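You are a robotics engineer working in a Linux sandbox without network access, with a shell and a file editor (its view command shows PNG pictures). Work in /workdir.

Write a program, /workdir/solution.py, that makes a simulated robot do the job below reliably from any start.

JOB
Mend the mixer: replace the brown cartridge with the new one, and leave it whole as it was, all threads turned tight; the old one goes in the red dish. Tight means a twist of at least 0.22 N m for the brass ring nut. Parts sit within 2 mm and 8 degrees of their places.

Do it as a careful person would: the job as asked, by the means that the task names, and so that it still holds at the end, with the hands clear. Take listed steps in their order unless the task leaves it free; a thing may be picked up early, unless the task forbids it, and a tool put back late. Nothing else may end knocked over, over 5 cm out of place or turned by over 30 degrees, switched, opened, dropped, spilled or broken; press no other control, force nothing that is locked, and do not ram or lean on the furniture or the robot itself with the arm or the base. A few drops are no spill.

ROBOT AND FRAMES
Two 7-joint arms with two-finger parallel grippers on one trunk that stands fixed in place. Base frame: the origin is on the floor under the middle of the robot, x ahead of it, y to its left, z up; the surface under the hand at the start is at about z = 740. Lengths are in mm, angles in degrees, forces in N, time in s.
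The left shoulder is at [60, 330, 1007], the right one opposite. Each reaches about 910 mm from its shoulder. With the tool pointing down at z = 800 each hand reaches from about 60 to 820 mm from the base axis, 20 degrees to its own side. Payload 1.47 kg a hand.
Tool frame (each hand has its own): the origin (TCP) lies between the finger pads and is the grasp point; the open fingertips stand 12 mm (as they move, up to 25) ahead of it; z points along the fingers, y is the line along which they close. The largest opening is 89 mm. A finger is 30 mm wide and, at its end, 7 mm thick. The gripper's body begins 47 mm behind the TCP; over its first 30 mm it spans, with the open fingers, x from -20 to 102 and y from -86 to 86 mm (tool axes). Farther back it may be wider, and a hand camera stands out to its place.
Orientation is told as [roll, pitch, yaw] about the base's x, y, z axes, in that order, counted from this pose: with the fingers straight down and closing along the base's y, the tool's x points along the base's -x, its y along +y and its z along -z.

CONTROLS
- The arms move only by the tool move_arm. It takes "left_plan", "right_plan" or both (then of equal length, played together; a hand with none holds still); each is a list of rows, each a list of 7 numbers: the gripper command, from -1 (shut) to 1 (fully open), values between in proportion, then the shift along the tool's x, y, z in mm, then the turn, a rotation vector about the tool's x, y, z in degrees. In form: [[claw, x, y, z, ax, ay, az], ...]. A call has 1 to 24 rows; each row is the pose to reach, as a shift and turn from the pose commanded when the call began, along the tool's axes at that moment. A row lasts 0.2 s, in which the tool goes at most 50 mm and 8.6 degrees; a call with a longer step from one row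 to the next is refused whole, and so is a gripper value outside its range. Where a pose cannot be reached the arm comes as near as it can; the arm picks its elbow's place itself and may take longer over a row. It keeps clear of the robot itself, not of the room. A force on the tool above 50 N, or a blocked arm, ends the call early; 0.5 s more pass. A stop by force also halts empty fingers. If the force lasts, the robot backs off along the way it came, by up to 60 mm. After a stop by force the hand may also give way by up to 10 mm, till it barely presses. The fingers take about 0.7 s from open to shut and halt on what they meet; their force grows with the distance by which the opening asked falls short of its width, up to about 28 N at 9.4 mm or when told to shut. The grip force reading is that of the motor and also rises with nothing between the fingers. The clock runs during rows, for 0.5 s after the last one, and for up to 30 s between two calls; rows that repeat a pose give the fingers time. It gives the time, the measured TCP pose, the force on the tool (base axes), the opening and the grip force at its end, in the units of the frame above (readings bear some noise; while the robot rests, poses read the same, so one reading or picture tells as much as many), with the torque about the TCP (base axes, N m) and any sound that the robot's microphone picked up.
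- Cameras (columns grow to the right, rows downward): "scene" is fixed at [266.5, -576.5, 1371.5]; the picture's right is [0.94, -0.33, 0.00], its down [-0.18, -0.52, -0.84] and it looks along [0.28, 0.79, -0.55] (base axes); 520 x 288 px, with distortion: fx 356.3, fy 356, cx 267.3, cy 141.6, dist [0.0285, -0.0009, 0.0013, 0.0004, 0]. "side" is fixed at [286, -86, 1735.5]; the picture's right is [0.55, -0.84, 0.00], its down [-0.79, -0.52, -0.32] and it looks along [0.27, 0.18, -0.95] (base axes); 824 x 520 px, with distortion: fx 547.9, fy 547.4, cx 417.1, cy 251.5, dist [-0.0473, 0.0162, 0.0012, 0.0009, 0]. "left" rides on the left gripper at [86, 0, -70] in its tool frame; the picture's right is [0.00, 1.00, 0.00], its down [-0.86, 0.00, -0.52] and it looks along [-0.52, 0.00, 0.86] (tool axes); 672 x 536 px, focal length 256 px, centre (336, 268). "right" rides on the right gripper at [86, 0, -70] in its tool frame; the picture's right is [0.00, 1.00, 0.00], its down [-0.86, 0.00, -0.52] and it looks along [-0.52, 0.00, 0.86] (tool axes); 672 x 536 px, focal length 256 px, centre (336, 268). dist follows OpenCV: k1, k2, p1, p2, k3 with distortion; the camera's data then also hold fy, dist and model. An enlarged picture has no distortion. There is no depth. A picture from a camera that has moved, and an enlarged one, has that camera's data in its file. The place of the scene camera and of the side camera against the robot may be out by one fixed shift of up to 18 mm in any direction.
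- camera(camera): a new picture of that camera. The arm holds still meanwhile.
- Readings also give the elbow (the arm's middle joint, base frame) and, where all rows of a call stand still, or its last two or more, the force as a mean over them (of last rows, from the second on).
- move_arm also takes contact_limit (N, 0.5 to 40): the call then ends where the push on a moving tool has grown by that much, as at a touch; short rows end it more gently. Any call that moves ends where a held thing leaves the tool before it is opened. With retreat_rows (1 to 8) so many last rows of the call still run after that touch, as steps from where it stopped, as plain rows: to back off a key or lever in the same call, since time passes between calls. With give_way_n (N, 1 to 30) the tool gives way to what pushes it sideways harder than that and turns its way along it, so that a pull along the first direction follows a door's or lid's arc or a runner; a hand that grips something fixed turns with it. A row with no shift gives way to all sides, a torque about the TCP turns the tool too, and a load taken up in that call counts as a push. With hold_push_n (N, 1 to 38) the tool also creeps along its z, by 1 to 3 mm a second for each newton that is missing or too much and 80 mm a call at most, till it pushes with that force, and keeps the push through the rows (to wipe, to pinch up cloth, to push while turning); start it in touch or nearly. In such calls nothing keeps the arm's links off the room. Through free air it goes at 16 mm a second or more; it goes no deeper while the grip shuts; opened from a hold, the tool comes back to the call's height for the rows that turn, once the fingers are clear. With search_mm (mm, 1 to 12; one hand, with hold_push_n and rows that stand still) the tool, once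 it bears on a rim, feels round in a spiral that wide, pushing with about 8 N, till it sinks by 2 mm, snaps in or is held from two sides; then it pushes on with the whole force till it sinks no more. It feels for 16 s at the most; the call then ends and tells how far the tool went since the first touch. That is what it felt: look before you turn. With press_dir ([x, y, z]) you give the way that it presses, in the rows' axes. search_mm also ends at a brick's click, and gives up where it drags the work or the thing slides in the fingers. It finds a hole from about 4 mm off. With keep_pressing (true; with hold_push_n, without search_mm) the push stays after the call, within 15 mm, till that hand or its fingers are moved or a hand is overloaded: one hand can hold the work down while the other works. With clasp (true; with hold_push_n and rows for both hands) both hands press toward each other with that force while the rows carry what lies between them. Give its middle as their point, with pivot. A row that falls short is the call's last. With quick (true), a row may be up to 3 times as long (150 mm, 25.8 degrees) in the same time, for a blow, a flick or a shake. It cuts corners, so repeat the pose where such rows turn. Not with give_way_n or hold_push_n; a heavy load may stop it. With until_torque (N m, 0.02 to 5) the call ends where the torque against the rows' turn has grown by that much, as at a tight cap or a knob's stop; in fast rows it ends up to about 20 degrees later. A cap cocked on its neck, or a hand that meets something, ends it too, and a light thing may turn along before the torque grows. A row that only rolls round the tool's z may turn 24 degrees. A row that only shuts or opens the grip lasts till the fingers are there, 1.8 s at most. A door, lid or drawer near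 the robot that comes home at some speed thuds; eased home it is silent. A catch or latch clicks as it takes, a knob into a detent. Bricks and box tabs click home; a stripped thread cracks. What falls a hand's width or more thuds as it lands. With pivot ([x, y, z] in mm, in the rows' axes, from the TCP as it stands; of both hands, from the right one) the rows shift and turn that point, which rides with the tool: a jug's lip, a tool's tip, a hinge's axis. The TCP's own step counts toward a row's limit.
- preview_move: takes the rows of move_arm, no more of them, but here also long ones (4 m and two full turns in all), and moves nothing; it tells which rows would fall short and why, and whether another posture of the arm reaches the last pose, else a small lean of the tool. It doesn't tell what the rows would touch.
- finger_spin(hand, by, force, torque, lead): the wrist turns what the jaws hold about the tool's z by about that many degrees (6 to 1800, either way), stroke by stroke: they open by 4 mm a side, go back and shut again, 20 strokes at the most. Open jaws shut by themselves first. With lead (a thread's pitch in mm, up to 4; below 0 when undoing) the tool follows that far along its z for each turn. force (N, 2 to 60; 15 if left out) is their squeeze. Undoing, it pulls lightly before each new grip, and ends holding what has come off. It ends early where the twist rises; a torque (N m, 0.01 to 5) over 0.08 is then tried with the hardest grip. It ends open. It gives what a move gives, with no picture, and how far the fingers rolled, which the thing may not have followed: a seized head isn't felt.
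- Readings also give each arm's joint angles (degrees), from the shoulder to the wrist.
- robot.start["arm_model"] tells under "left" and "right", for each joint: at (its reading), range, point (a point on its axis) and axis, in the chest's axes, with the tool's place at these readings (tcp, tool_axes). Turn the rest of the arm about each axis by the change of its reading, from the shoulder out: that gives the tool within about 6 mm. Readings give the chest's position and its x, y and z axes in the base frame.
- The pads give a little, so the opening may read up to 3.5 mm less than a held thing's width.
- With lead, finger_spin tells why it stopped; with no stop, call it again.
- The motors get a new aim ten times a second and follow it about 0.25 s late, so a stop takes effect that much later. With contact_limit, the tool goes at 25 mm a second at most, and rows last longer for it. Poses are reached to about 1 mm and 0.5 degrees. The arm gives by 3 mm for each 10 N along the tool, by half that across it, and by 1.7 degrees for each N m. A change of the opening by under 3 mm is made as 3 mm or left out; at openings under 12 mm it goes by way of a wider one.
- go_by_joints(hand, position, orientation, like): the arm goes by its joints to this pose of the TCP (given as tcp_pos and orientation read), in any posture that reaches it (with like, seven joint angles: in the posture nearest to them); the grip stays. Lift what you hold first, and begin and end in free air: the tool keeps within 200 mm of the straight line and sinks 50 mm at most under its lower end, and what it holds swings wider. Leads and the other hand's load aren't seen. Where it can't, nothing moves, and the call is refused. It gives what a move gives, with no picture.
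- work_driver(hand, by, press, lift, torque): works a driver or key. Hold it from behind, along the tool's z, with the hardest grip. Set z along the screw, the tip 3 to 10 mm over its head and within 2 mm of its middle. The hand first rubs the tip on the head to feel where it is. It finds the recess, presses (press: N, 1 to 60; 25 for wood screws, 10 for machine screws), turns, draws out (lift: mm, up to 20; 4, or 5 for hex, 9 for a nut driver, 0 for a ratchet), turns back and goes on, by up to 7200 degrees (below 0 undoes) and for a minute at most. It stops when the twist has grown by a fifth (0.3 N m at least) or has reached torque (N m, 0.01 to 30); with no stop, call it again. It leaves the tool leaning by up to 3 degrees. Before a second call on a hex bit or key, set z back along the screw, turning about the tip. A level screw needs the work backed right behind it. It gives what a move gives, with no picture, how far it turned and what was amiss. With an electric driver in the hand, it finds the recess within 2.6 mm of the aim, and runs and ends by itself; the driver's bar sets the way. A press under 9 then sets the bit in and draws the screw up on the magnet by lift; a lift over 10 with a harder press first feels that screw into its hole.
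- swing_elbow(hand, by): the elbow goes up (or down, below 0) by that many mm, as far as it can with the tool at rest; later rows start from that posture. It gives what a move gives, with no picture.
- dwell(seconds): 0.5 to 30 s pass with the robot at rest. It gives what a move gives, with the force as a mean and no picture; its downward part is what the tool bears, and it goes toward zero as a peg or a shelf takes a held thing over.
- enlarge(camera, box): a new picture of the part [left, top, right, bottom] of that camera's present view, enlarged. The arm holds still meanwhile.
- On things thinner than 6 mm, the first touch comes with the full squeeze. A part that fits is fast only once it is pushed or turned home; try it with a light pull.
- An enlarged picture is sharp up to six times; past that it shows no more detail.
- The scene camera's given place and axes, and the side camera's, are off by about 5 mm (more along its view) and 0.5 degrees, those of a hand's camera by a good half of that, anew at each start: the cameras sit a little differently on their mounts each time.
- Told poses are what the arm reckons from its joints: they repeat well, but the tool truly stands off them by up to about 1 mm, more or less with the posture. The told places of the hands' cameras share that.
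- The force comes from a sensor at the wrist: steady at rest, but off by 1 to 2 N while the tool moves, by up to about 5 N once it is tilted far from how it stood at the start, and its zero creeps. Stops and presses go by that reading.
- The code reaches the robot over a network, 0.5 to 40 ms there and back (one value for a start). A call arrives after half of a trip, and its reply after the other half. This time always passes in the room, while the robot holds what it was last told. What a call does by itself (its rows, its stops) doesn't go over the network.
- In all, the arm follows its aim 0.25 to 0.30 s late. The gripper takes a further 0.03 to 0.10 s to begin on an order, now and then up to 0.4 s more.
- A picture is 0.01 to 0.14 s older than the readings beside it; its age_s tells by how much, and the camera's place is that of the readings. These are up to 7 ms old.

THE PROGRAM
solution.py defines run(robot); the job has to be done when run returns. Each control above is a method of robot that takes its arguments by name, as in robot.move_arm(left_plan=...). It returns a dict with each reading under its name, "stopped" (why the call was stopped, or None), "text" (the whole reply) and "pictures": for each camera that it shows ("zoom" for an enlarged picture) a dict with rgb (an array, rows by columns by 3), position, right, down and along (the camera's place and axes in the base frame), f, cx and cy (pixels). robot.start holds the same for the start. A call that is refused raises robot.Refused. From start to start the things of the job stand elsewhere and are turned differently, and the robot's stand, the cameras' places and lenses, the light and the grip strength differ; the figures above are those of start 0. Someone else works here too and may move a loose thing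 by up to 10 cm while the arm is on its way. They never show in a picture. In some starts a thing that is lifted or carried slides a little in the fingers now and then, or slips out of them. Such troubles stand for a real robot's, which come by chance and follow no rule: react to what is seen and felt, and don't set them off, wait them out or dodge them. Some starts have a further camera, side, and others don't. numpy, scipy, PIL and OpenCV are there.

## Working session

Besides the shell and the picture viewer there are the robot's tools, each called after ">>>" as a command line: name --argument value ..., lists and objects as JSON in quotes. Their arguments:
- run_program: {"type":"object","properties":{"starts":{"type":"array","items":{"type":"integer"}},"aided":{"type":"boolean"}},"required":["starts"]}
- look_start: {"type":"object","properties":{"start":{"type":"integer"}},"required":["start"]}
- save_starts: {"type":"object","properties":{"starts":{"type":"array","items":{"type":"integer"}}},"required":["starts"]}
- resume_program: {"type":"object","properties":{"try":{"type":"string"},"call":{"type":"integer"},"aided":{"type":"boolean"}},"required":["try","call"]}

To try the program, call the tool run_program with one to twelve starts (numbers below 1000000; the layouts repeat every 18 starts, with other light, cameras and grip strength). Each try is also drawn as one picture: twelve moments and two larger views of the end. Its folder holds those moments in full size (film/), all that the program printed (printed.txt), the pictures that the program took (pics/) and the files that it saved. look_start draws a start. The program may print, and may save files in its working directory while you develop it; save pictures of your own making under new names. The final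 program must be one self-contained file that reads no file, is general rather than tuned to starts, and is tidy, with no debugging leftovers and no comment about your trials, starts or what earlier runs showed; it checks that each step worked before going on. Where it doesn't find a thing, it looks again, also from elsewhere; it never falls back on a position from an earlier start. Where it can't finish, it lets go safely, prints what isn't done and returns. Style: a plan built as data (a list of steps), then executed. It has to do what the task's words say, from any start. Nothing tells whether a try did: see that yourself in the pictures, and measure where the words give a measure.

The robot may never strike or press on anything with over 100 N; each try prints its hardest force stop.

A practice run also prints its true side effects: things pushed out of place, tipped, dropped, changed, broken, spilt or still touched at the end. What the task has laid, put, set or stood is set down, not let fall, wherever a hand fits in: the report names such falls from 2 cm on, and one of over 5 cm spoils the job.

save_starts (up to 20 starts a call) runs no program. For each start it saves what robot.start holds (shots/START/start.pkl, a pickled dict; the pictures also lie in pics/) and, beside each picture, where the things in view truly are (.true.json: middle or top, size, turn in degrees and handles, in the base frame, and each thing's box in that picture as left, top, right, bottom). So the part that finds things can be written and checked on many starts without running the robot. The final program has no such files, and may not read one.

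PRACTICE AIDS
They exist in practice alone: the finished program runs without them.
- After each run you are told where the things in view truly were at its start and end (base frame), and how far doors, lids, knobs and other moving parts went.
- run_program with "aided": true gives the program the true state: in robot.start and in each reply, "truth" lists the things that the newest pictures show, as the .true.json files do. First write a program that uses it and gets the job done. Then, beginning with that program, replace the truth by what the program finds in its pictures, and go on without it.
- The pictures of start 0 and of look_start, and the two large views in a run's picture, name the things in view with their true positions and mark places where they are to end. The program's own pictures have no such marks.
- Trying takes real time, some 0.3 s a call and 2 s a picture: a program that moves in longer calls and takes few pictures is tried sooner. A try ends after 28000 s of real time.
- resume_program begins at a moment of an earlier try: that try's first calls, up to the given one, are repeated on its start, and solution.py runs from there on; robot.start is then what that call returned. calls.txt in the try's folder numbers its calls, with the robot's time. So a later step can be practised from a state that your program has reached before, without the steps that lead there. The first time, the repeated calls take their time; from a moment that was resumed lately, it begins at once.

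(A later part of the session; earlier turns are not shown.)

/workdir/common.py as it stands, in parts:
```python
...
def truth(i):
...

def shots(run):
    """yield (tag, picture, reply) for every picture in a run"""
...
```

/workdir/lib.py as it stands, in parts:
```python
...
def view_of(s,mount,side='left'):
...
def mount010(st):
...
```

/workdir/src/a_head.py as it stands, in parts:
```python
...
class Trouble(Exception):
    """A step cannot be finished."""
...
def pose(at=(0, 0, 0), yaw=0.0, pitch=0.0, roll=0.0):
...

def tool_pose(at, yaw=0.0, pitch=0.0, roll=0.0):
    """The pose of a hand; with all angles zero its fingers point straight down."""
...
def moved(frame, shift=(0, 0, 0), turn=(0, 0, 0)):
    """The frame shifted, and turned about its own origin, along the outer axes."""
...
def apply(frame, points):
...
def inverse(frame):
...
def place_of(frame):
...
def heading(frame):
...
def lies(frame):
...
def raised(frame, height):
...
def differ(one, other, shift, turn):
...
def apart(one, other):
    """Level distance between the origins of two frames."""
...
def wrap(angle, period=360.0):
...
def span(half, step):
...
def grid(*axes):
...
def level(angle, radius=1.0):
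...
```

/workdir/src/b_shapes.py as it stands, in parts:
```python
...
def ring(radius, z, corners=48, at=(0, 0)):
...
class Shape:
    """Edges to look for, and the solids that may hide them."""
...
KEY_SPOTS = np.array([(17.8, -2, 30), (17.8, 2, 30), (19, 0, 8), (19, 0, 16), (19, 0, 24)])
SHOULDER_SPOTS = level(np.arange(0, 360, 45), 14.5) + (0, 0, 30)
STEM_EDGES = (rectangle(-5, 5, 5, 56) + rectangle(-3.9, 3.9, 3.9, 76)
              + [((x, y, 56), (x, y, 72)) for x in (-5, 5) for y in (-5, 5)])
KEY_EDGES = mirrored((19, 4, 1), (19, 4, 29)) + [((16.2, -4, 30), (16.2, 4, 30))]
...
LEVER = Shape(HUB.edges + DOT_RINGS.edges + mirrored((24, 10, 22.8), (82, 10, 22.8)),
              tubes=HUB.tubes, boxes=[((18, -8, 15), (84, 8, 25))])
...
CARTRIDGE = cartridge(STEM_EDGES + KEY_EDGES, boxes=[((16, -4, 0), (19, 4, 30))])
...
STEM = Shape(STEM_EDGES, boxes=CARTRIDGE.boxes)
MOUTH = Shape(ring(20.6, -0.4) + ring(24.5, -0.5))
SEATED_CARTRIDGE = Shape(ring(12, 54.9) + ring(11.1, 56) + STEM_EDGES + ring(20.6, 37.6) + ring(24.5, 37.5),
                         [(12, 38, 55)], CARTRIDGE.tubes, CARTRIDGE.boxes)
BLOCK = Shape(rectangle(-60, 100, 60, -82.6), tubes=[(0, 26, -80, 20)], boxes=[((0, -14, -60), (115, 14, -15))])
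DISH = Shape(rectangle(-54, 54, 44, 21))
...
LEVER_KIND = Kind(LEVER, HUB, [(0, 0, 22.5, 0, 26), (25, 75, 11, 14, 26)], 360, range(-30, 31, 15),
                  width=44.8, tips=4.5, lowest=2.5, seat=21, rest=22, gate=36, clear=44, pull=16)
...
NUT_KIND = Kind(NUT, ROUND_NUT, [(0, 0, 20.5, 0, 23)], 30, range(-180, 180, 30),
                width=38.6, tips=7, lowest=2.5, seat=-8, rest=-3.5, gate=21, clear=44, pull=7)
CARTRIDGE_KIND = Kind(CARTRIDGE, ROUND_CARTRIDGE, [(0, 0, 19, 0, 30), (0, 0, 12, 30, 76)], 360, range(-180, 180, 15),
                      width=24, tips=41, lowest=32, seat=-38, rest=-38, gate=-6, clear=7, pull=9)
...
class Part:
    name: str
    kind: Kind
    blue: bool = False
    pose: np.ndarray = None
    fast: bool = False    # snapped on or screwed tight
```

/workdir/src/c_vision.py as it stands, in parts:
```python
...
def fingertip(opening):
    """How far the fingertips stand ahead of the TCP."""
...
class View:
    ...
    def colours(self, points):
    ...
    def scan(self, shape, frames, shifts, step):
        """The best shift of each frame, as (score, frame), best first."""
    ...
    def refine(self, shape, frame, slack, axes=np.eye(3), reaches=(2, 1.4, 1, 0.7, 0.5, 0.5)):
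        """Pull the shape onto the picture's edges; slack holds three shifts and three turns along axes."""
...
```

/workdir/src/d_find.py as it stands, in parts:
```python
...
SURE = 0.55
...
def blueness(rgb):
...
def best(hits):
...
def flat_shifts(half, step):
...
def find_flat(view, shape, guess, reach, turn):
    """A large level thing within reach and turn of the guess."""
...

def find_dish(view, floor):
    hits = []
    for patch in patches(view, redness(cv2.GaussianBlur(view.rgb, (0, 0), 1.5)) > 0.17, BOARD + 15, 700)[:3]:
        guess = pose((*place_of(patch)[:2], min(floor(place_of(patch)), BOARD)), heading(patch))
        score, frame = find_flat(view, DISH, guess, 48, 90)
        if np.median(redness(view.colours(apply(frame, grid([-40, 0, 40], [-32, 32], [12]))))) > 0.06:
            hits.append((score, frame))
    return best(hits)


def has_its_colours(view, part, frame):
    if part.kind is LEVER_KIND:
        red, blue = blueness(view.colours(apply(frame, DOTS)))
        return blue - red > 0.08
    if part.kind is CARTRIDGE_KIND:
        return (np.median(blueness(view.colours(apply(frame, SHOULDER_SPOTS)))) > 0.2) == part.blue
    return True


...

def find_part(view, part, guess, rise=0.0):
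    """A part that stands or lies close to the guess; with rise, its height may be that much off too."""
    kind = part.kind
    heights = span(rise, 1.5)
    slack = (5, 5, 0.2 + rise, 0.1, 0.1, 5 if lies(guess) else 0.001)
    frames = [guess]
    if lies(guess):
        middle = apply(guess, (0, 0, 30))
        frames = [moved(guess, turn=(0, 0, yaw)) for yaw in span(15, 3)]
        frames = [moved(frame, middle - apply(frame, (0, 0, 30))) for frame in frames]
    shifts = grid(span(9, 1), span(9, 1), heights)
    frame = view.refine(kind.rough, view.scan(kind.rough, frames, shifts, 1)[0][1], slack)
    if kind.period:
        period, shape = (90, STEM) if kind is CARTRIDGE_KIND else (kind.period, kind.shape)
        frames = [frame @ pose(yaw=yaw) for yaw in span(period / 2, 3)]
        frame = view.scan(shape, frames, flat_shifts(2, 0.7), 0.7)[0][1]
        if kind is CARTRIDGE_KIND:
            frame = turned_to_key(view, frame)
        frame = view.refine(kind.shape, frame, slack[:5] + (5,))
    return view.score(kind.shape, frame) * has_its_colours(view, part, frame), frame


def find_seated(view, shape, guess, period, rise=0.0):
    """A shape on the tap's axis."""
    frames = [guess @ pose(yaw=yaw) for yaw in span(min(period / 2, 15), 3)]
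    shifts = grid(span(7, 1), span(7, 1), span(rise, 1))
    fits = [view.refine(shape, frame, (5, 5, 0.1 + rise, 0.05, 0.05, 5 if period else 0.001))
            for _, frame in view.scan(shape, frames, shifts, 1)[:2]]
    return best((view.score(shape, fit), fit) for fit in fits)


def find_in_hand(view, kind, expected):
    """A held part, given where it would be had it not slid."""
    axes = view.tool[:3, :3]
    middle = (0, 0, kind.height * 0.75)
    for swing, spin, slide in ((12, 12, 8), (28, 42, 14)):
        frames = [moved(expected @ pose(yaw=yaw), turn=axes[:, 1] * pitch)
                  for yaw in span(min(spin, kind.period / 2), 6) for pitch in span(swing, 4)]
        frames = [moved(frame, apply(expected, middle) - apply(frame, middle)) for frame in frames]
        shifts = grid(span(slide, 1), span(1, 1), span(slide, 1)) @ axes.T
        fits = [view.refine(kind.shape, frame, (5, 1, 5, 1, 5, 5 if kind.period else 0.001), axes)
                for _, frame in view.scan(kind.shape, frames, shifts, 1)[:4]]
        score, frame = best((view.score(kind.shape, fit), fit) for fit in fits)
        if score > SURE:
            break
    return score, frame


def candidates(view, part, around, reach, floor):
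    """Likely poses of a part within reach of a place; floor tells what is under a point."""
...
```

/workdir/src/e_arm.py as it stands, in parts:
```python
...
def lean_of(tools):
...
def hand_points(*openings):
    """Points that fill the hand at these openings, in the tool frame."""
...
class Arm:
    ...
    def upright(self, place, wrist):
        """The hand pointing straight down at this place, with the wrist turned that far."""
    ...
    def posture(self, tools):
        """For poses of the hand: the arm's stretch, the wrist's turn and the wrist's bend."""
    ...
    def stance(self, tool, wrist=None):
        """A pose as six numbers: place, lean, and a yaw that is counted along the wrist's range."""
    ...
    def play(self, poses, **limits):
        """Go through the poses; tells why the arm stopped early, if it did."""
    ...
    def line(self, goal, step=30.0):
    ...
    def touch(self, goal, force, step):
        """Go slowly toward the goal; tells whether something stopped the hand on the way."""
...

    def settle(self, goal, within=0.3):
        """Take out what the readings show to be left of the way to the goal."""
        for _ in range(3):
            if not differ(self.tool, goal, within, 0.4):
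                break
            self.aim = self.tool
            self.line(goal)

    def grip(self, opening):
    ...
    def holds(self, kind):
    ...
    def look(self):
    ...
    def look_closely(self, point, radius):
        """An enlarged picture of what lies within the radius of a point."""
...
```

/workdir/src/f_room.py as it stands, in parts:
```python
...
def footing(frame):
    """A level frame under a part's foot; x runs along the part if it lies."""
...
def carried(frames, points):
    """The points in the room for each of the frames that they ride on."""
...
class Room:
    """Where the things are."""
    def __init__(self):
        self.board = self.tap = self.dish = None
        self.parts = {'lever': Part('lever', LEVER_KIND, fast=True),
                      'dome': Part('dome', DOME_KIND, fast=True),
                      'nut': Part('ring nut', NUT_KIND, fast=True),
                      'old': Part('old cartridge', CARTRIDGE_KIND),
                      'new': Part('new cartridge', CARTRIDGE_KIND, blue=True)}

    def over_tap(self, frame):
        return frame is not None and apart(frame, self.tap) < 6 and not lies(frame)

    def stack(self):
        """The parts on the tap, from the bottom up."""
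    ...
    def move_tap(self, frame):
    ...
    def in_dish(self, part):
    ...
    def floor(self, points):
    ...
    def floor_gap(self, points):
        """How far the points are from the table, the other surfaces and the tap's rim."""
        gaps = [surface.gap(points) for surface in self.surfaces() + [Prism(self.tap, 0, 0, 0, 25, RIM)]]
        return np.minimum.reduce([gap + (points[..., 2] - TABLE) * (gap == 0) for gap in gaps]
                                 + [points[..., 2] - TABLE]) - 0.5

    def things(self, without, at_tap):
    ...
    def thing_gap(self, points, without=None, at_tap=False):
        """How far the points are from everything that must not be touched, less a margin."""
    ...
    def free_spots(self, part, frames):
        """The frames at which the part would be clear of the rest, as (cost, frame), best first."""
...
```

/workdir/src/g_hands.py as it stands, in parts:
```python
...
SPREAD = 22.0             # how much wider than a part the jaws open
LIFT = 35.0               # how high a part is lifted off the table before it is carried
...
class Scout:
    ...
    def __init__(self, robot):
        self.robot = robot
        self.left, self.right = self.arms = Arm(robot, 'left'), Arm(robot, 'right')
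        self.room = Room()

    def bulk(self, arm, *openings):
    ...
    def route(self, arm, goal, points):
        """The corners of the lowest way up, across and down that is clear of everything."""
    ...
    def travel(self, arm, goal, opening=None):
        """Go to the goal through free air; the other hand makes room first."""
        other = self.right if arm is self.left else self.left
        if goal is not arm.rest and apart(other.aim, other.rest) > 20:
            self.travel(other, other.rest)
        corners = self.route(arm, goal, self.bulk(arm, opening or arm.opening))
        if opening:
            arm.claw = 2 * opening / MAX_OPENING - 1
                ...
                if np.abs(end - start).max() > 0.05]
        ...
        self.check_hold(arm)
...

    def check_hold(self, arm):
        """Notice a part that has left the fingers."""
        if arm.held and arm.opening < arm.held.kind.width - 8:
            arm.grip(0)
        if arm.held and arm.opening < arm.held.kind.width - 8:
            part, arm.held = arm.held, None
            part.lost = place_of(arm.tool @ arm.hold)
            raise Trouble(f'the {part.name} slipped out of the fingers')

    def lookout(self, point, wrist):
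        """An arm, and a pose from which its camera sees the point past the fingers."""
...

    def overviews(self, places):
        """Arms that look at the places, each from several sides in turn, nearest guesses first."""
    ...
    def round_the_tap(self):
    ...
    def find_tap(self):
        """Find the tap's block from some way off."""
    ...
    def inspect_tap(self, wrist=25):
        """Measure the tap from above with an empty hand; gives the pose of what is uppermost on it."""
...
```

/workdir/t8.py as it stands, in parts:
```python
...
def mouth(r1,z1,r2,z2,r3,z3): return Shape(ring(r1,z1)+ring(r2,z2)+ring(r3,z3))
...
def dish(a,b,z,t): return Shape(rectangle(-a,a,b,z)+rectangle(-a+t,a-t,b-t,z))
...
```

```bash
cd /workdir; python - <<'E'
s=open('src/b_shapes.py').read()
s=s.replace("""    pose: np.ndarray = None
    fast: bool = False    # snapped on or screwed tight
""","""    pose: np.ndarray = None           # none while it is carried or missing
    last_place: np.ndarray = None     # where to look first when it is missing
""")
s=s.replace("""SEATED_CARTRIDGE = Shape(ring(12, 54.9) + ring(11.1, 56) + STEM_EDGES + ring(20.6, 37.6) + ring(24.5, 37.5),
                         [(12, 38, 55)], CARTRIDGE.tubes, CARTRIDGE.boxes)
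""","""NECK = Shape(ring(12, 54.9) + ring(11.1, 56) + STEM_EDGES, [(12, 38, 55)], CARTRIDGE.tubes, CARTRIDGE.boxes)
""")
s=s.replace("""SHOULDER_SPOTS = level(np.arange(0, 360, 45), 14.5) + (0, 0, 30)
""","""SHOULDER_SPOTS = level(np.arange(0, 360, 45), 14.5) + (0, 0, 30)
NECK_SPOTS = level(np.arange(0, 360, 45), 9.2) + (0, 0, 56)
""")
open('src/b_shapes.py','w').write(s)
s=open('src/d_find.py').read()
s=s.replace("def find_dish(view, floor):","def find_dish(view, board):").replace("""        guess = pose((*place_of(patch)[:2], min(floor(place_of(patch)), BOARD)), heading(patch))
""","""        x, y, _ = place_of(inverse(board) @ patch)
        guess = pose((*patch[:2, 3], BOARD if abs(x) < 110 and abs(y) < 275 else TABLE), heading(patch))
""")
s=s.replace("""        return (np.median(blueness(view.colours(apply(frame, SHOULDER_SPOTS)))) > 0.2) == part.blue
""","""        spots = np.vstack([SHOULDER_SPOTS, NECK_SPOTS])
        return (np.median(blueness(view.colours(apply(frame, spots)))) > 0.2) == part.blue
""")
s=s.replace("def find_seated(view, shape, guess, period, rise=0.0):","def find_seated(view, shape, guess, period, rise=0.0, reach=7):").replace("grid(span(7, 1), span(7, 1), span(rise, 1))","grid(span(reach, 1), span(reach, 1), span(rise, 1))")
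s=s.replace('''def find_part(view, part, guess, rise=0.0):
    """A part that stands or lies close to the guess; with rise, its height may be that much off too."""
    kind = part.kind
    heights = span(rise, 1.5)
    slack = (5, 5, 0.2 + rise, 0.1, 0.1, 5 if lies(guess) else 0.001)
''','''def find_part(view, part, guess):
    """A part that stands or lies close to the guess."""
    kind = part.kind
    slack = (5, 5, 0.2, 0.1, 0.1, 5 if lies(guess) else 0.001)
''').replace('''    shifts = grid(span(9, 1), span(9, 1), heights)
    frame = view.refine(kind.rough, view.scan(kind.rough, frames, shifts, 1)[0][1], slack)
''','''    frame = view.refine(kind.rough, view.scan(kind.rough, frames, flat_shifts(9, 1), 1)[0][1], slack)
''')
open('src/d_find.py','w').write(s)
s=open('src/f_room.py').read()
s=s.replace(", fast=True","")
s=s.replace("""        return np.minimum.reduce([gap + (points[..., 2] - TABLE) * (gap == 0) for gap in gaps]
                                 + [points[..., 2] - TABLE]) - 0.5
""","""        return np.minimum.reduce(gaps + [points[..., 2] - TABLE]) - 0.5
""")
open('src/f_room.py','w').write(s)
E
git mv 2>/dev/null; mv src/g_hands.py src/g1_scout.py; sed -i "s/\[a-h\]_\*/[a-h]*_*/" lib.py
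python - <<'E'
s=open('/workdir/src/g1_scout.py').read()
a=s.index("    def check_hold");b=s.index("    def lookout")
s=s[:a]+'''    def check_hold(self, arm):
        """Notice a part that has left the fingers."""
        if arm.held and not arm.holds(arm.held.kind):
            arm.grip(0)
            if arm.opening < 5:
                part, arm.held = arm.held, None
                part.last_place = place_of(arm.tool @ arm.hold)
                raise Trouble(f'the {part.name} slipped out of the fingers')

'''+s[b:]
a=s.index("    def over_tap")
s=s[:a]+'''    def inspect_tap(self):
        """Measure the tap and the part that is uppermost on it, from above and with an empty hand."""
        arm, room = self.left, self.room
        top = room.stack()[-1] if room.stack() else None
        for wrist in (25, 25, 115, 205):
            self.travel(arm, arm.upright(place_of(room.tap) + (0, 0, 83), wrist), MAX_OPENING)
            score, block = find_flat(arm.look(), BLOCK, room.tap, 12, 6)
            if score < SURE:
                self.find_tap()
                continue
            room.move_tap(block)
            view = arm.look_closely(place_of(room.tap) + (0, 0, 28 if top else 0), 38)
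            score, frame = find_on_tap(view, top, room.tap)
            if score > SURE and apart(frame, arm.tool) < 5:
                room.move_tap(pose((*frame[:2, 3], RIM), heading(block)))
                if top:
                    top.pose = frame
                return view
        if top:
            top.pose, top.last_place = None, place_of(room.tap)
        raise Trouble(f'the {top.name if top else "mouth"} is not seen in its place on the tap')

    def see(self, arm, part, guess):
        """A close look for a part at a guessed pose; gives a score and its pose."""
        return find_part(arm.look_closely(apply(guess, (0, 0, part.kind.height / 2)), 52), part, guess)

    def confirm(self, arm, part):
        """Whether the part is about where it should be; if not, it counts as missing."""
        score, frame = self.see(arm, part, part.pose)
        part.last_place, part.pose = place_of(part.pose), frame if score > SURE else None
        return score > SURE

    def locate(self, part):
        """Search for the part if it is missing."""
        room = self.room
        if part.pose is not None:
            return
        places = self.round_the_tap()
        if part.last_place is not None:
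            places.insert(0, part.last_place)
            if apart(pose(part.last_place), room.tap) < 40 and self.fell_on_tap(part):
                return
        for arm, point in self.overviews(places):
            guesses = candidates(arm.look(), part, pose(point, heading(room.tap)), 120, room.floor)
            score, frame = best(self.see(arm, part, guess) for guess in guesses)
            if score > SURE:
                part.pose = frame
                return
        raise Trouble(f'the {part.name} is not to be seen')

    def fell_on_tap(self, part):
        part.pose = raised(self.room.tap, part.kind.rest)
        try:
            self.inspect_tap()
        except Trouble:
            part.pose = None
        return part.pose is not None

    def see_dish(self, arm):
        score, frame = find_dish(arm.look(), self.room.board)
        if score > SURE:
            self.room.dish = frame
        return score > SURE

    def locate_dish(self):
        last = [] if self.room.dish is None else [place_of(self.room.dish)]
        if not any(self.see_dish(arm) for arm, _ in self.overviews(last + self.round_the_tap())):
            raise Trouble('the red dish is not to be seen')


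'''
open('/workdir/src/g1_scout.py','w').write(s)
s=open('/workdir/src/d_find.py').read()
s=s.replace('''def find_in_hand''','''def find_on_tap(view, part, tap):
    """The part that is uppermost on the tap, or the bare mouth."""
    if part is None:
        return find_seated(view, MOUTH, tap, 0)
    kind = part.kind
    shape = NECK if kind is CARTRIDGE_KIND else kind.shape
    score, frame = find_seated(view, shape, part.pose, kind.period, 4 if kind is NUT_KIND else 0)
    return score * has_its_colours(view, part, frame, NECK_SPOTS), frame


def find_in_hand''')
s=s.replace("def has_its_colours(view, part, frame):","def has_its_colours(view, part, frame, spots=SHOULDER_SPOTS):").replace("""        spots = np.vstack([SHOULDER_SPOTS, NECK_SPOTS])
""","")
open('/workdir/src/d_find.py','w').write(s)
E
cat > src/g2_hand.py <<'E'
# ---------------------------------------------------------------- taking and setting down

def grasps(part):
    """The hand's poses in which it could take the part, in the frame of the part's footing."""
    kind, reach, found = part.kind, fingertip(part.kind.width), []
    if lies(part.pose):
        for lean, spin in itertools.product(range(-35, 56, 5), (0, 180)):
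            sin, cos = math.sin(math.radians(lean)), math.cos(math.radians(lean))
            along = 33 + 15 * cos if lean >= 0 else 33 + 15 / cos - reach * sin
            found.append(pose((along, 0, 3.5 + 15 * abs(sin)), pitch=lean) @ tool_pose((0, 0, reach), spin))
    else:
        for lean, spin in itertools.product(span(32 if kind is CARTRIDGE_KIND else 24, 8), kind.spins):
            height = max(kind.tips, kind.lowest + 15 * abs(math.sin(math.radians(lean))))
            if kind is NUT_KIND and RIM - 20 < part.pose[2, 3]:
                height = max(height, RIM + 2.5 - part.pose[2, 3])
            found.append(pose((0, 0, height), spin, lean) @ tool_pose((0, 0, reach), 180))
    return np.array(found)


@dataclass
class Move:
    cost: float
    arm: Arm
    hold: np.ndarray
    target: np.ndarray


class Handler(Scout):
    """Takes parts and sets them down.  Targets are lists of (cost, pose of the part)."""

    def strain(self, arm, tools):
        """The arm's strain in these poses and a little above them."""
        return np.maximum(arm.strain(tools), arm.strain(raised(tools, 50))) + 0.02 * arm.posture(tools)[1]

    def crowding(self, tools, part, at):
        """How tight it is for the hand to take or leave the part; infinite where it does not fit."""
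        points = carried(tools, hand_points(part.kind.width, part.kind.width + SPREAD))
        gap = self.room.thing_gap(points, part, self.room.over_tap(at)).min(-1)
        return np.where(np.minimum(gap, self.room.floor_gap(points).min(-1)) >= 0, np.maximum(15 - gap, 0), np.inf)

    def easiest(self, arm, part, holds, costs, targets, leeway=0.0):
        """The move that brings one of the holds to one of the targets with the least effort."""
        if not len(holds) or not targets:
            return None
        frames = np.array([frame for _, frame in targets])
        tools = (frames[None] @ inverse(holds)[:, None]).reshape(-1, 4, 4)
        costs = np.add.outer(costs, [cost for cost, _ in targets]).ravel() + self.strain(arm, tools)
        order, move = np.argsort(costs), None
        for batch in np.array_split(order[:2400], 60):
            if not len(batch) or costs[batch[0]] >= (move.cost if move else np.inf):
                break
            total = costs[batch] + self.crowding(raised(tools[batch], leeway), part, frames[0])
            if total.min() < (move.cost if move else np.inf):
                hold, target = divmod(batch[total.argmin()], len(frames))
                move = Move(total.min(), arm, holds[hold], frames[target])
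        return move

    def choose(self, part, targets):
        """The easiest way to bring the part to a target in one go; only the left hand works on the tap."""
        room, moves = self.room, []
        on_tap = room.over_tap(part.pose) or any(room.over_tap(frame) for _, frame in targets)
        for arm in self.arms[:1] if on_tap else self.arms:
            tools = footing(part.pose) @ grasps(part)
            tools = tools[np.isfinite(self.strain(arm, tools))]
            costs = self.strain(arm, tools) + self.crowding(tools, part, part.pose) + 10 * (arm is self.right)
            free = np.isfinite(costs)
            moves.append(self.easiest(arm, part, inverse(tools[free]) @ part.pose, costs[free], targets))
        return min(filter(None, moves), key=lambda move: move.cost, default=None)

    def board_places(self):
        return apply(self.room.board, grid(span(75, 25), span(237.5, 25), [0]))

    def parking(self, part):
        """Targets on the board where the left hand can take the part again from straight above."""
        places = [place for place in self.board_places()
                  if np.isfinite(self.strain(self.left, self.left.upright(place + (0, 0, 65), 180)))]
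        if part.kind is LEVER_KIND:
            frames = [pose(place, yaw) for place in places for yaw in range(0, 360, 15)]
            return self.room.free_spots(part, frames)[:300]
        spots = self.room.free_spots(part, [pose(place) for place in places])[:16]
        return [(cost, frame @ pose(yaw=yaw)) for cost, frame in spots for yaw in range(0, 360, 20)]

    def turning_places(self, part):
        """Targets on the board where a lying part could be taken so as to stand it up."""
        middle = moved(part.pose, -apply(footing(part.pose), (35, 0, 0)))
        frames = [pose(place, yaw) @ middle for place in self.board_places()[::3] for yaw in range(0, 360, 20)]
        frames = [frame for frame in frames if (self.room.floor(apply(frame, [(0, 0, -8), (0, 0, 38)])) == BOARD).all()]
        ways = grasps(part)
        ways = ways[(ways[:, 0, 2] < 0) & (np.abs(lean_of(ways) - 48) < 8)]
        targets = []
        for cost, frame in self.room.free_spots(part, frames)[:150]:
            tools = footing(frame) @ ways
            effort = (self.strain(self.left, tools) + self.crowding(tools, part, frame)).min()
            if np.isfinite(effort):
                targets.append((cost + effort, frame))
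        return targets

    def make_ready(self, part, targets):
        """Regrip the part until one move can bring it to a target; gives that move."""
        for _ in range(6):
            self.locate(part)
            move = self.choose(part, targets(part))
            if move:
                return move
            for stopover in (self.parking, self.turning_places)[:1 + lies(part.pose)]:
                places = stopover(part)
                move = self.choose(part, places)
                if move:
                    break
            if not move:
                raise Trouble(f'no hand can get at the {part.name}')
            if self.pick(part, move):
                self.put(move.arm, lambda _: places)
        raise Trouble(f'the {part.name} cannot be brought into a good position')

    def fetch(self, part, targets):
        """Take the part so that it can go to one of its targets; gives the arm that holds it."""
        for _ in range(5):
            move = self.make_ready(part, targets)
            if self.pick(part, move):
                return move.arm
        raise Trouble(f'the {part.name} does not keep its place')

    def pick(self, part, move):
        """Take and lift the part; False if it turns out not to be where it was thought to be."""
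        arm, kind, room = move.arm, part.kind, self.room
        on_tap, thought = room.over_tap(part.pose), part.pose
        way = inverse(footing(thought)) @ thought @ inverse(move.hold)
        rise = self.rise(part)

        def grasp():
            return footing(part.pose) @ way

        def as_thought():
            return self.confirm(arm, part) and not differ(footing(thought), footing(part.pose), 8, 9)

        if on_tap:
            self.inspect_tap()
        self.travel(arm, raised(grasp(), rise), kind.width + SPREAD)
        if not on_tap and not as_thought():
            return False
        arm.settle(raised(grasp(), rise), 0.8)
        if arm.touch(grasp(), 5, 5) or not on_tap and not as_thought():
            arm.line(raised(arm.aim, rise))
            return False
        arm.settle(grasp())
        arm.grip(0)
        if not arm.holds(kind):
            self.let_go(arm, kind, rise)
            raise Trouble(f'the jaws missed the {part.name}')
        if on_tap and kind is NUT_KIND:
            self.unscrew(part)
        self.lift(arm, part, RIM + kind.clear + 8 - part.pose[2, 3] if on_tap else LIFT)
        return True

    def rise(self, part):
        """How far over its grasp the hand is clear of the part."""
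        if self.room.over_tap(part.pose):
            return RIM + 58 - max(part.pose[2, 3] + part.kind.tips, RIM + 2.5)
        return 48 if lies(part.pose) else part.kind.height - part.kind.tips + 14

    def lift(self, arm, part, height):
        arm.held, arm.hold, part.pose = part, inverse(arm.tool) @ part.pose, None
        top = raised(arm.aim, height)
        for _ in range(4):
            stopped = arm.touch(top, part.kind.pull, 4)
            self.check_hold(arm)
            if not stopped:
                return self.look_in_hand(arm)
        self.release(arm)
        raise Trouble(f'the {part.name} does not come free')

    def look_in_hand(self, arm):
        """See how the part sits in the fingers; tells whether it was seen."""
        kind, expected = arm.held.kind, arm.tool @ arm.hold
        view = arm.look_closely(apply(expected, (0, 0, kind.height * 0.6)), 45)
        score, frame = find_in_hand(view, kind, expected)
        if score > 0.48:
            arm.hold = inverse(arm.tool) @ frame
        return score > 0.48

    def lower(self, arm, tool, enough):
        """Lower the held part until it bears; gives the height by which it stays over the tool pose."""
        for _ in range(6):
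            before = arm.tool[2, 3]
            arm.touch(raised(arm.aim, tool[2, 3] - 11 - arm.aim[2, 3]), 3, 2.5)
            self.check_hold(arm)
            short = arm.tool[2, 3] - tool[2, 3]
            if short < enough or before - arm.tool[2, 3] < 0.7:
                break
        return short

    def let_go(self, arm, kind, rise):
        arm.grip(kind.width + SPREAD)
        arm.aim = arm.tool
        arm.line(raised(arm.aim, rise), 20)

    def release(self, arm, frame=None):
        part, arm.held = arm.held, None
        part.pose = arm.tool @ arm.hold if frame is None else frame
        self.let_go(arm, part.kind, self.rise(part))

    def put(self, arm, targets, watch=lambda arm: None):
        """Set the held part down at the easiest of its targets; watch looks at the place on arrival."""
        part, refused, target = arm.held, [], None
        for _ in range(6):
            places = [place for place in targets(part) if all(apart(place[1], other) > 30 for other in refused)]
            near = [place for place in places if target is not None and not differ(place[1], target, 6, 10)]
            move = self.easiest(arm, part, arm.hold[None], [0], near, 3)
            if move:
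                tool = move.target @ inverse(arm.hold)
                arm.line(raised(tool, LIFT))
                if -10.5 < self.lower(arm, tool, 4) < 4:
                    self.release(arm, move.target)
                    return self.confirm(arm, part)
                arm.line(raised(tool, LIFT), 10)
                refused.append(target)
                continue
            move = self.easiest(arm, part, arm.hold[None], [0], places, 3)
            if not move:
                break
            target = move.target
            self.travel(arm, raised(target @ inverse(arm.hold), LIFT))
            self.look_in_hand(arm)
            watch(arm)
        raise Trouble(f'the {part.name} cannot be set down where it should go')

    def nut_grasp(self, nut, wrist):
        """The left hand on two opposite corners of the nut, with the wrist turned about that far."""
        tips = max(nut.pose[2, 3] + nut.kind.tips, RIM + 2.5)
        tool = self.left.upright((*nut.pose[:2, 3], tips + fingertip(nut.kind.width)), wrist)
        return moved(tool, turn=(0, 0, wrap(heading(nut.pose) - heading(tool), nut.kind.period)))

    def regrip_nut(self, nut, wrist):
        """Open, turn the wrist back and shut again; gives the twist that is read with open jaws."""
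        arm, goal = self.left, self.nut_grasp(nut, wrist)
        start, end = arm.stance(arm.aim, arm.wrist), arm.stance(goal)
        arm.grip(nut.kind.width + 14)
        arm.roll(end[5] - start[5], goal[2, 3] - arm.aim[2, 3], 20)
        arm.line(goal)
        arm.settle(goal)
        idle = arm.twist
        arm.grip(0)
        if not arm.holds(nut.kind):
            self.let_go(arm, nut.kind, self.rise(nut))
            raise Trouble(f'the jaws missed the {nut.name}')
        return idle

    def turn_nut(self, nut, angle, step, **limits):
        """Turn the nut counter-clockwise, following its thread; tells why the turn stopped early, if it did."""
        arm, before = self.left, heading(self.left.tool)
        stopped = arm.roll(angle, THREAD_PITCH * angle / 360, step, **limits)
        turned = angle / 2 + wrap(heading(arm.tool) - before - angle / 2)
        height = np.clip(nut.pose[2, 3] + THREAD_PITCH * turned / 360, RIM + nut.kind.seat, RIM + nut.kind.rest)
        nut.pose = pose((*nut.pose[:2, 3], height), heading(nut.pose) + turned)
        return stopped

    def unscrew(self, nut):
        """Turn the nut, stroke by stroke, until it follows a light pull."""
        arm = self.left
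        for _ in range(8):
            if nut.pose[2, 3] > RIM + nut.kind.rest - 1.5:
                low, before = arm.aim, arm.tool[2, 3]
                arm.line(raised(low, 3.5))
                if arm.tool[2, 3] - before > 2.1:
                    nut.pose = raised(nut.pose, arm.tool[2, 3] - before)
                    return
                arm.line(low)
            self.regrip_nut(nut, 30)
            self.turn_nut(nut, 20, 5)
            self.turn_nut(nut, 280, 14)
        self.let_go(arm, nut.kind, self.rise(nut))
        raise Trouble(f'the {nut.name} does not come off its thread')


E
cat > src/h_job.py <<'E'
# ---------------------------------------------------------------- the job

TIGHT = 0.34              # N m, with a margin over what the job asks for
SNAP_FORCE = 30.0
PRESS_OPENING = 28.0      # the fingertips then bear on a cover's top, either side of the stem
NUDGES = [(0, 0, 0), (0, 0, 0)] + [(*level(angle, radius)[:2], turn) for radius in (0.6, 1.2)
                                   for angle, turn in zip(range(0, 720, 120), (0, 2.5, -2.5) * 2)]


class Job(Handler):
    """The steps of the job.  Each can be run again after a mishap and then does what is left of it."""

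    def seat(self, part):
        """The part's target on the tap; the lever goes the way that the stem is turned."""
        room = self.room
        along = room.parts['new'].pose if part.kind is LEVER_KIND else room.tap
        return [(0, pose(place_of(room.tap) + (0, 0, part.kind.rest), heading(along)))]

    def dish_places(self, _):
        shifts = grid(span(10, 10), span(5, 5), [DISH_FLOOR - BOARD])
        return [(2 * math.hypot(*shift[:2]), self.room.dish @ pose(shift, yaw))
                for shift in shifts for yaw in range(0, 360, 10)]

    def stand_ready(self, part):
        self.make_ready(part, self.seat)

    def take_off(self, part):
        self.locate(part)
        if self.room.over_tap(part.pose):
            self.put(self.fetch(part, self.parking), self.parking)
            self.locate(part)

    def discard(self, part):
        for _ in range(3):
            self.locate(part)
            if not self.room.over_tap(part.pose):
                self.locate_dish()
                if not self.confirm(self.active, part):
                    continue
                if self.room.in_dish(part):
                    return
            self.put(self.fetch(part, self.dish_places), self.dish_places, self.see_dish)
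        raise Trouble(f'the {part.name} is not in the dish')

    def fit(self, part):
        """Put the part on the tap, as far as it goes without force."""
        self.locate(part)
        if not self.room.over_tap(part.pose):
            view = self.inspect_tap()
            if part.kind is LEVER_KIND:
                self.measure_stem(view)
            self.insert(self.fetch(part, self.seat))
        self.inspect_tap()

    def measure_stem(self, view):
        cartridge = self.room.parts['new']
        score, frame = find_seated(view, STEM, cartridge.pose, 90)
        if score > SURE and abs(wrap(heading(frame) - heading(self.room.tap))) < 6:
            cartridge.pose = frame

    def insert(self, arm):
        part, kind, room = arm.held, arm.held.kind, self.room
        seat = self.seat(part)[0][1]

        def over(height, nudge=(0, 0, 0)):
            return moved(seat, (*nudge[:2], height - kind.rest), (0, 0, nudge[2])) @ inverse(arm.hold)

        def check_fit():
            if not self.easiest(arm, part, arm.hold[None], [0], [(0, seat)], 2):
                raise Trouble(f'the {part.name} has slid too far in the fingers')

        check_fit()
        self.travel(arm, over(kind.clear + 8))
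        self.look_in_hand(arm)
        check_fit()
        score, block = find_flat(arm.look(), BLOCK, room.tap, 12, 6)
        if score < 0.35 or apart(block, room.tap) > 4:
            raise Trouble('the tap has been moved')
        arm.heard = ''
        arm.settle(over(kind.clear + 8))
        blocked = arm.touch(over(kind.gate), 5, 4)
        for nudge in [] if blocked else NUDGES:
            self.check_hold(arm)
            arm.line(over(kind.gate, nudge))
            arm.settle(over(kind.gate, nudge), 0.25)
            if self.lower(arm, over(kind.rest), 2.2) < 2.2:
                return self.release(arm, seat)
            arm.touch(raised(arm.aim, over(kind.gate)[2, 3] - arm.aim[2, 3]), kind.pull, 3)
            self.look_in_hand(arm)
        self.check_hold(arm)
        part.pose = arm.tool @ arm.hold
        self.lift(arm, part, RIM + kind.clear + 8 - part.pose[2, 3])
        raise Trouble(f'the {part.name} does not go onto the tap')

    def screw_on(self, nut):
        self.fit(nut)
        arm, start = self.left, self.nut_grasp(nut, 330)
        self.travel(arm, raised(start, self.rise(nut)), nut.kind.width + SPREAD)
        tight = not arm.touch(start, 5, 5) and any(self.tighten(nut) for _ in range(7))
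        self.let_go(arm, nut.kind, self.rise(nut))
        self.inspect_tap()
        if not tight or nut.pose[2, 3] > RIM + nut.kind.seat + 2.5:
            self.take_off(nut)
            raise Trouble(f'the {nut.name} did not run down its thread')

    def tighten(self, nut):
        """One stroke of the wrist, slow once the nut begins to bear; tells whether it is tight."""
        arm = self.left
        idle = self.regrip_nut(nut, 330)
        creeping = 0
        while (left := arm.posture(arm.aim)[1] - 25) > 2:
            if creeping or arm.twist - idle > 0.14:
                creeping = max(creeping - 1, 0)
                self.turn_nut(nut, -1.5, 1.5)
            elif self.turn_nut(nut, -min(left, 105), 4.5, until_torque=0.12):
                creeping = 12
            if arm.twist - idle > TIGHT:
                return True
        return False

    def snap_on(self, part):
        """Put a cover on and press it home with the fingertips."""
        self.fit(part)
        arm = self.left
        home = RIM + part.kind.seat + part.kind.height + fingertip(PRESS_OPENING)
        arm.grip(PRESS_OPENING)
        above = moved(arm.aim, (*(part.pose - arm.tool)[:2, 3], 0))
        arm.line(above)
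        idle = arm.push
        arm.touch(raised(above, home - 4 - above[2, 3]), 3, 2.5)
        for _ in range(12):
            if 'snap' in arm.heard or arm.push - idle > SNAP_FORCE:
                break
            arm.line(raised(arm.aim, -2.5))
        pressed = 'snap' in arm.heard or arm.push - idle > SNAP_FORCE and arm.tool[2, 3] < home + 1.5
        arm.line(above, 10)
        part.pose = raised(part.pose, RIM + part.kind.seat - part.pose[2, 3])
        self.inspect_tap()
        if not pressed:
            self.take_off(part)
            raise Trouble(f'the {part.name} did not snap home')

    def free_hands(self):
        """Set down whatever a hand still holds."""
        for arm in self.arms:
            if arm.held:
                self.put(arm, self.parking)

    def withdraw(self):
        for arm in self.arms:
            self.travel(arm, arm.rest, MAX_OPENING)

    def carry_out(self, step):
        """Run a step until it works; gives what went wrong last if it never does."""
        for _ in range(step.tries):
            try:
                self.free_hands()
                step.action(self, *(self.room.parts[key] for key in step.parts))
                return None
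            except (Trouble, self.robot.Refused) as trouble:
                print(f'{step.words}: {trouble}')
                reason = trouble
        return reason


@dataclass
class Step:
    words: str
    action: callable
    parts: tuple = ()
    tries: int = 6


PLAN = [
    Step('find the tap', Job.find_work, tries=2),
    Step('measure how the camera sits', Job.calibrate, tries=3),
    Step('find the red dish', Job.locate_dish, tries=2),
    Step('stand the new cartridge ready', Job.stand_ready, ('new',)),
    Step('pull off the lever', Job.take_off, ('lever',)),
    Step('pull off the dome', Job.take_off, ('dome',)),
    Step('unscrew the ring nut', Job.take_off, ('nut',)),
    Step('put the old cartridge in the dish', Job.discard, ('old',)),
    Step('set the new cartridge in', Job.fit, ('new',)),
    Step('screw the ring nut tight', Job.screw_on, ('nut',)),
    Step('snap the dome on', Job.snap_on, ('dome',)),
    Step('snap the lever on', Job.snap_on, ('lever',)),
    Step('see that the old cartridge is in the dish', Job.discard, ('old',)),
]
LAST_STEP = Step('take the hands away', Job.withdraw, tries=3)


def run(robot):
    job = Job(robot)
    for number, step in enumerate(PLAN):
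        if job.carry_out(step):
            print('Not done: ' + '; '.join(step.words for step in PLAN[number:]) + '.')
            break
    else:
        print('The mixer is mended and the old cartridge is in the dish.')
    job.carry_out(LAST_STEP)
E
python - <<'E'
s=open('/workdir/src/e_arm.py').read()
s=s.replace('''    def settle(self''','''    def roll(self, angle, rise, step, **limits):
        """Turn about the upright through the TCP; tells why it stopped early, if it did."""
        shares = np.linspace(0, 1, math.ceil(abs(angle) / step + 1e-6) + 1)[1:]
        return self.play([moved(self.aim, (0, 0, rise * share), (0, 0, angle * share)) for share in shares], **limits)

    def settle(self''')
open('/workdir/src/e_arm.py','w').write(s)
s=open('/workdir/src/g1_scout.py').read()
s=s.replace("""        self.room = Room()
""","""        self.active = self.left
        self.room = Room()
""").replace("""        corners = self.route(arm, goal, self.bulk""","""        self.active = arm
        corners = self.route(arm, goal, self.bulk""")
open('/workdir/src/g1_scout.py','w').write(s)
E
cat > t17.py <<'E'
from lib import *
rng=np.random.default_rng(0)
P=Room().parts
for st in (1,4,5,8,9,12,13,17):
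    m=mount010(st);ax=common.truth(st)['chrome dome cover']['centre']
    tap=pose((ax[0],ax[1],RIM),180)
    S=common.shots(f'010_start{st}')
    for k,s in enumerate(S):
        tag=s['tag']
        if tag.startswith('held') and np.hypot(*(np.array(s['last']['left_tcp_pos'])-ax)[:2])<8:
            pv=view_of(S[k-1],m);s3,f3=find_flat(pv,BLOCK,tap,12,6);print(st,tag[:18].ljust(18),'block %.2f'%s3,(place_of(f3)-place_of(tap))[:2],'%.1f'%wrap(heading(f3)-180))
        if tag=='cal':
            v=view_of(s,CAMERA_MOUNT);sc,fr=find_seated(v,LEVER,raised(tap,21),360,4,12);print(st,'cal %.2f'%sc,place_of(fr)-place_of(raised(tap,21)))
        if not tag.startswith(('tap','bore')): continue
        v=view_of(s,m);o=''
        for key,p in P.items():
            p.pose=raised(tap,p.kind.rest);sc,fr=find_on_tap(v,p,tap);o+=f' {key} {sc:.2f}'+(' z %.1f'%(fr[2,3]-RIM) if key=='nut' else '')
        print(st,tag[:18].ljust(18),o)
E
python t17.py | sort -k2,3 -s
```

```text
1 bore                lever 0.00 dome 0.23 nut 0.40 z -8.2 old 0.32 new 0.00
4 bore                lever 0.00 dome 0.23 nut 0.40 z -3.4 old 0.24 new 0.00
5 bore                lever 0.00 dome 0.21 nut 0.46 z -9.6 old 0.29 new 0.00
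8 bore                lever 0.00 dome 0.24 nut 0.43 z -4.4 old 0.28 new 0.00
9 bore                lever 0.00 dome 0.19 nut 0.42 z -6.3 old 0.26 new 0.00
12 bore                lever 0.00 dome 0.23 nut 0.40 z -5.9 old 0.27 new 0.00
13 bore                lever 0.00 dome 0.20 nut 0.40 z -3.2 old 0.24 new 0.00
17 bore                lever 0.00 dome 0.27 nut 0.50 z -13.6 old 0.79 new 0.00
9 cal 0.63 [3.74 1.18 3.26]
13 cal 0.65 [ 2.75 -3.95  2.12]
1 cal 0.66 [ 1.74 -0.63  3.66]
5 cal 0.66 [-0.21 -0.22 -0.41]
12 cal 0.71 [-0.98  0.68 -4.57]
17 cal 0.71 [ 2.07 -2.03  0.08]
1 cal 0.72 [-0.58 -2.02  2.96]
9 cal 0.72 [ 1.16 -3.49  3.07]
13 cal 0.72 [-3.3  -4.2   2.16]
4 cal 0.73 [-0.98 -0.48  2.29]
8 cal 0.73 [-2.08  1.77 -1.36]
17 cal 0.73 [-2.39  1.34 -0.43]
4 cal 0.74 [ 0.99 -1.9   1.65]
4 cal 0.74 [-2.19 -1.73  1.92]
8 cal 0.74 [-2.34 -1.66 -1.4 ]
12 cal 0.74 [ 1.11  0.83 -5.03]
17 cal 0.74 [-1.72 -2.46 -0.67]
5 cal 0.76 [-0.37  0.23 -0.35]
9 cal 0.76 [-3.32 -0.86  3.29]
13 cal 0.78 [-3.17  2.    1.73]
8 cal 0.79 [ 1.53  1.97 -1.29]
17 cal 0.79 [ 2.28 -1.9  -0.25]
9 cal 0.80 [ 1.31 -3.48  3.07]
12 cal 0.80 [ 1.25 -1.38 -5.33]
1 cal 0.81 [-2.11  0.23  3.16]
1 cal 0.81 [-0.58 -2.3   3.37]
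5 cal 0.81 [0.52 0.15 0.15]
8 cal 0.81 [-1.9  -1.17 -1.  ]
1 cal 0.82 [ 1.88 -0.66  3.37]
4 cal 0.82 [-0.89 -0.1   1.5 ]
5 cal 0.82 [ 0.4  -0.47 -0.13]
13 cal 0.82 [-2.96 -3.81  1.74]
17 cal 0.82 [-1.2  -2.75 -0.67]
4 cal 0.83 [-2.41 -2.08  1.33]
8 cal 0.83 [-1.81  1.99 -0.91]
9 cal 0.83 [3.71 1.34 2.95]
12 cal 0.84 [ 1.24  1.15 -5.49]
5 cal 0.85 [ 0.45 -0.09 -0.09]
12 cal 0.85 [-1.41  1.21 -5.58]
13 cal 0.85 [ 2.82 -3.59  1.69]
1 cal 0.87 [0.37 2.12 3.62]
17 cal 0.87 [1.49 2.21 0.39]
4 cal 0.88 [-0.51 -3.46  1.96]
5 cal 0.88 [0.58 0.09 0.12]
12 cal 0.88 [-1.24 -1.22 -5.03]
8 cal 0.90 [ 1.34 -1.4  -1.23]
13 cal 0.90 [2.63 2.35 1.93]
9 cal 0.91 [-0.93  3.5   3.15]
1 held brass ring nu block 0.91 [-0.15 -0.19] 0.1
1 held brass ring nu block 0.90 [-0.44 -0.17] 0.1
4 held brass ring nu block 0.87 [0.74 1.54] 2.1
4 held brass ring nu block 0.87 [0.69 1.78] 2.1
5 held brass ring nu block 0.92 [-0.03 -0.45] -0.1
5 held brass ring nu block 0.91 [ 0.01 -0.31] -0.1
8 held brass ring nu block 0.91 [0.82 0.19] 0.4
8 held brass ring nu block 0.92 [0.96 0.16] 0.4
9 held brass ring nu block 0.93 [-0.02  0.92] 1.0
12 held brass ring nu block 0.92 [-0.15 -0.7 ] 0.1
12 held brass ring nu block 0.90 [-0.44 -0.6 ] 0.2
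13 held brass ring nu block 0.90 [-0.35 -1.19] -0.1
13 held brass ring nu block 0.90 [-0.3  -1.63] -0.0
17 held brass ring nu block 0.91 [-0.82 -0.84] -0.2
1 held brown cartrid block 0.91 [ 0.23 -0.35] 0.1
1 held brown cartrid block 0.91 [-0.34  0.18] 0.2
4 held brown cartrid block 0.88 [0.62 1.57] 2.2
4 held brown cartrid block 0.88 [0.75 1.77] 2.1
5 held brown cartrid block 0.90 [-0.02 -0.45] -0.0
5 held brown cartrid block 0.92 [-0.28 -0.07] -0.1
8 held brown cartrid block 0.91 [0.99 0.14] 0.4
8 held brown cartrid block 0.88 [0.56 0.05] 0.3
9 held brown cartrid block 0.92 [0.02 1.08] 1.0
9 held brown cartrid block 0.93 [0.48 0.99] 1.0
12 held brown cartrid block 0.91 [-0.67 -0.72] 0.0
12 held brown cartrid block 0.90 [-0.61 -0.88] 0.1
13 held brown cartrid block 0.90 [ 0.35 -1.5 ] -0.0
13 held brown cartrid block 0.90 [-0.11 -1.72] -0.1
17 held brown cartrid block 0.91 [-0.56 -0.51] -0.1
17 held brown cartrid block 0.91 [-0.22 -0.39] -0.1
17 held brown cartrid block 0.93 [-0.05 -0.25] -0.0
1 held chrome mixer  block 0.85 [-0.1  -0.32] 0.2
1 held chrome dome c block 0.91 [-0.63 -0.14] 0.0
1 held chrome dome c block 0.90 [-0.05  0.02] 0.1
1 held chrome mixer  block 0.85 [-0.49  0.49] 0.0
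4 held chrome mixer  block 0.84 [-1.24 -2.29] -0.4
4 held chrome dome c block 0.90 [-0.93 -2.35] -0.4
4 held chrome dome c block 0.88 [1.25 3.14] 2.8
4 held chrome mixer  block 0.84 [1.07 2.91] 2.7
5 held chrome mixer  block 0.86 [ 0.41 -1.1 ] -0.1
5 held chrome dome c block 0.91 [ 0.1  -0.66] -0.1
5 held chrome dome c block 0.91 [ 0.16 -0.41] -0.1
5 held chrome mixer  block 0.86 [ 0.24 -0.46] 0.0
8 held chrome mixer  block 0.85 [ 0.32 -0.31] 0.0
8 held chrome dome c block 0.91 [ 0.29 -0.28] 0.0
9 held chrome mixer  block 0.84 [-0.54 -0.27] 0.1
9 held chrome dome c block 0.92 [-0.85 -0.42] 0.1
12 held chrome mixer  block 0.85 [ 0.39 -1.24] 0.2
12 held chrome dome c block 0.90 [-0.34 -1.05] 0.1
12 held chrome dome c block 0.91 [-0.13 -0.89] 0.0
12 held chrome mixer  block 0.85 [-0.4  -0.65] 0.1
13 held chrome mixer  block 0.85 [-0.3  -1.25] -0.1
13 held chrome dome c block 0.91 [-0.65 -1.66] -0.2
13 held chrome dome c block 0.89 [ 0.02 -0.17] 0.6
13 held chrome mixer  block 0.84 [ 0.27 -0.31] 0.5
17 held chrome mixer  block 0.85 [-0.45 -1.15] -0.3
17 held chrome dome c block 0.92 [-0.31 -1.07] -0.2
1 tap brass ring nut  lever 0.07 dome 0.31 nut 0.79 z -8.3 old 0.81 new 0.00
4 tap brass ring nut  lever 0.17 dome 0.28 nut 0.77 z -8.7 old 0.79 new 0.00
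5 tap brass ring nut  lever 0.08 dome 0.32 nut 0.76 z -7.8 old 0.79 new 0.00
8 tap brass ring nut  lever 0.07 dome 0.32 nut 0.79 z -8.9 old 0.79 new 0.00
9 tap brass ring nut  lever 0.07 dome 0.30 nut 0.79 z -8.9 old 0.79 new 0.00
12 tap brass ring nut  lever 0.07 dome 0.32 nut 0.80 z -9.4 old 0.80 new 0.00
13 tap brass ring nut  lever 0.08 dome 0.32 nut 0.80 z -8.7 old 0.79 new 0.00
17 tap brass ring nut  lever 0.00 dome 0.32 nut 0.78 z -8.8 old 0.78 new 0.00
1 tap brown cartridg  lever 0.00 dome 0.19 nut 0.41 z -5.7 old 0.78 new 0.00
4 tap brown cartridg  lever 0.00 dome 0.19 nut 0.38 z -9.2 old 0.75 new 0.00
5 tap brown cartridg  lever 0.00 dome 0.22 nut 0.42 z -6.5 old 0.78 new 0.00
8 tap brown cartridg  lever 0.00 dome 0.18 nut 0.44 z -6.0 old 0.77 new 0.00
9 tap brown cartridg  lever 0.00 dome 0.21 nut 0.40 z -5.3 old 0.77 new 0.00
12 tap brown cartridg  lever 0.00 dome 0.23 nut 0.40 z -7.6 old 0.73 new 0.00
13 tap brown cartridg  lever 0.00 dome 0.20 nut 0.39 z -6.1 old 0.77 new 0.00
17 tap brown cartridg  lever 0.00 dome 0.30 nut 0.86 z -4.4 old 0.80 new 0.00
1 tap chrome mixer l  lever 0.80 dome 0.17 nut 0.20 z 0.5 old 0.27 new 0.00
1 tap chrome dome co  lever 0.00 dome 0.80 nut 0.46 z 8.0 old 0.76 new 0.00
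4 tap chrome mixer l  lever 0.72 dome 0.16 nut 0.17 z 1.4 old 0.20 new 0.00
4 tap chrome dome co  lever 0.00 dome 0.79 nut 0.40 z 3.8 old 0.80 new 0.00
5 tap chrome mixer l  lever 0.82 dome 0.16 nut 0.20 z 1.8 old 0.26 new 0.00
5 tap chrome dome co  lever 0.00 dome 0.83 nut 0.41 z 4.5 old 0.79 new 0.00
8 tap chrome mixer l  lever 0.78 dome 0.17 nut 0.16 z 2.3 old 0.25 new 0.00
8 tap chrome dome co  lever 0.00 dome 0.81 nut 0.41 z 4.4 old 0.75 new 0.00
9 tap chrome mixer l  lever 0.74 dome 0.17 nut 0.21 z 0.2 old 0.24 new 0.00
9 tap chrome dome co  lever 0.00 dome 0.78 nut 0.41 z 3.2 old 0.77 new 0.00
12 tap chrome mixer l  lever 0.74 dome 0.22 nut 0.21 z -0.1 old 0.26 new 0.00
12 tap chrome dome co  lever 0.00 dome 0.79 nut 0.46 z 7.5 old 0.73 new 0.00
13 tap chrome mixer l  lever 0.77 dome 0.20 nut 0.15 z -9.4 old 0.24 new 0.00
13 tap chrome dome co  lever 0.00 dome 0.82 nut 0.41 z 3.5 old 0.79 new 0.00
17 tap chrome mixer l  lever 0.72 dome 0.22 nut 0.21 z 1.6 old 0.25 new 0.00
17 tap chrome dome co  lever 0.16 dome 0.82 nut 0.42 z 3.5 old 0.79 new 0.00
```

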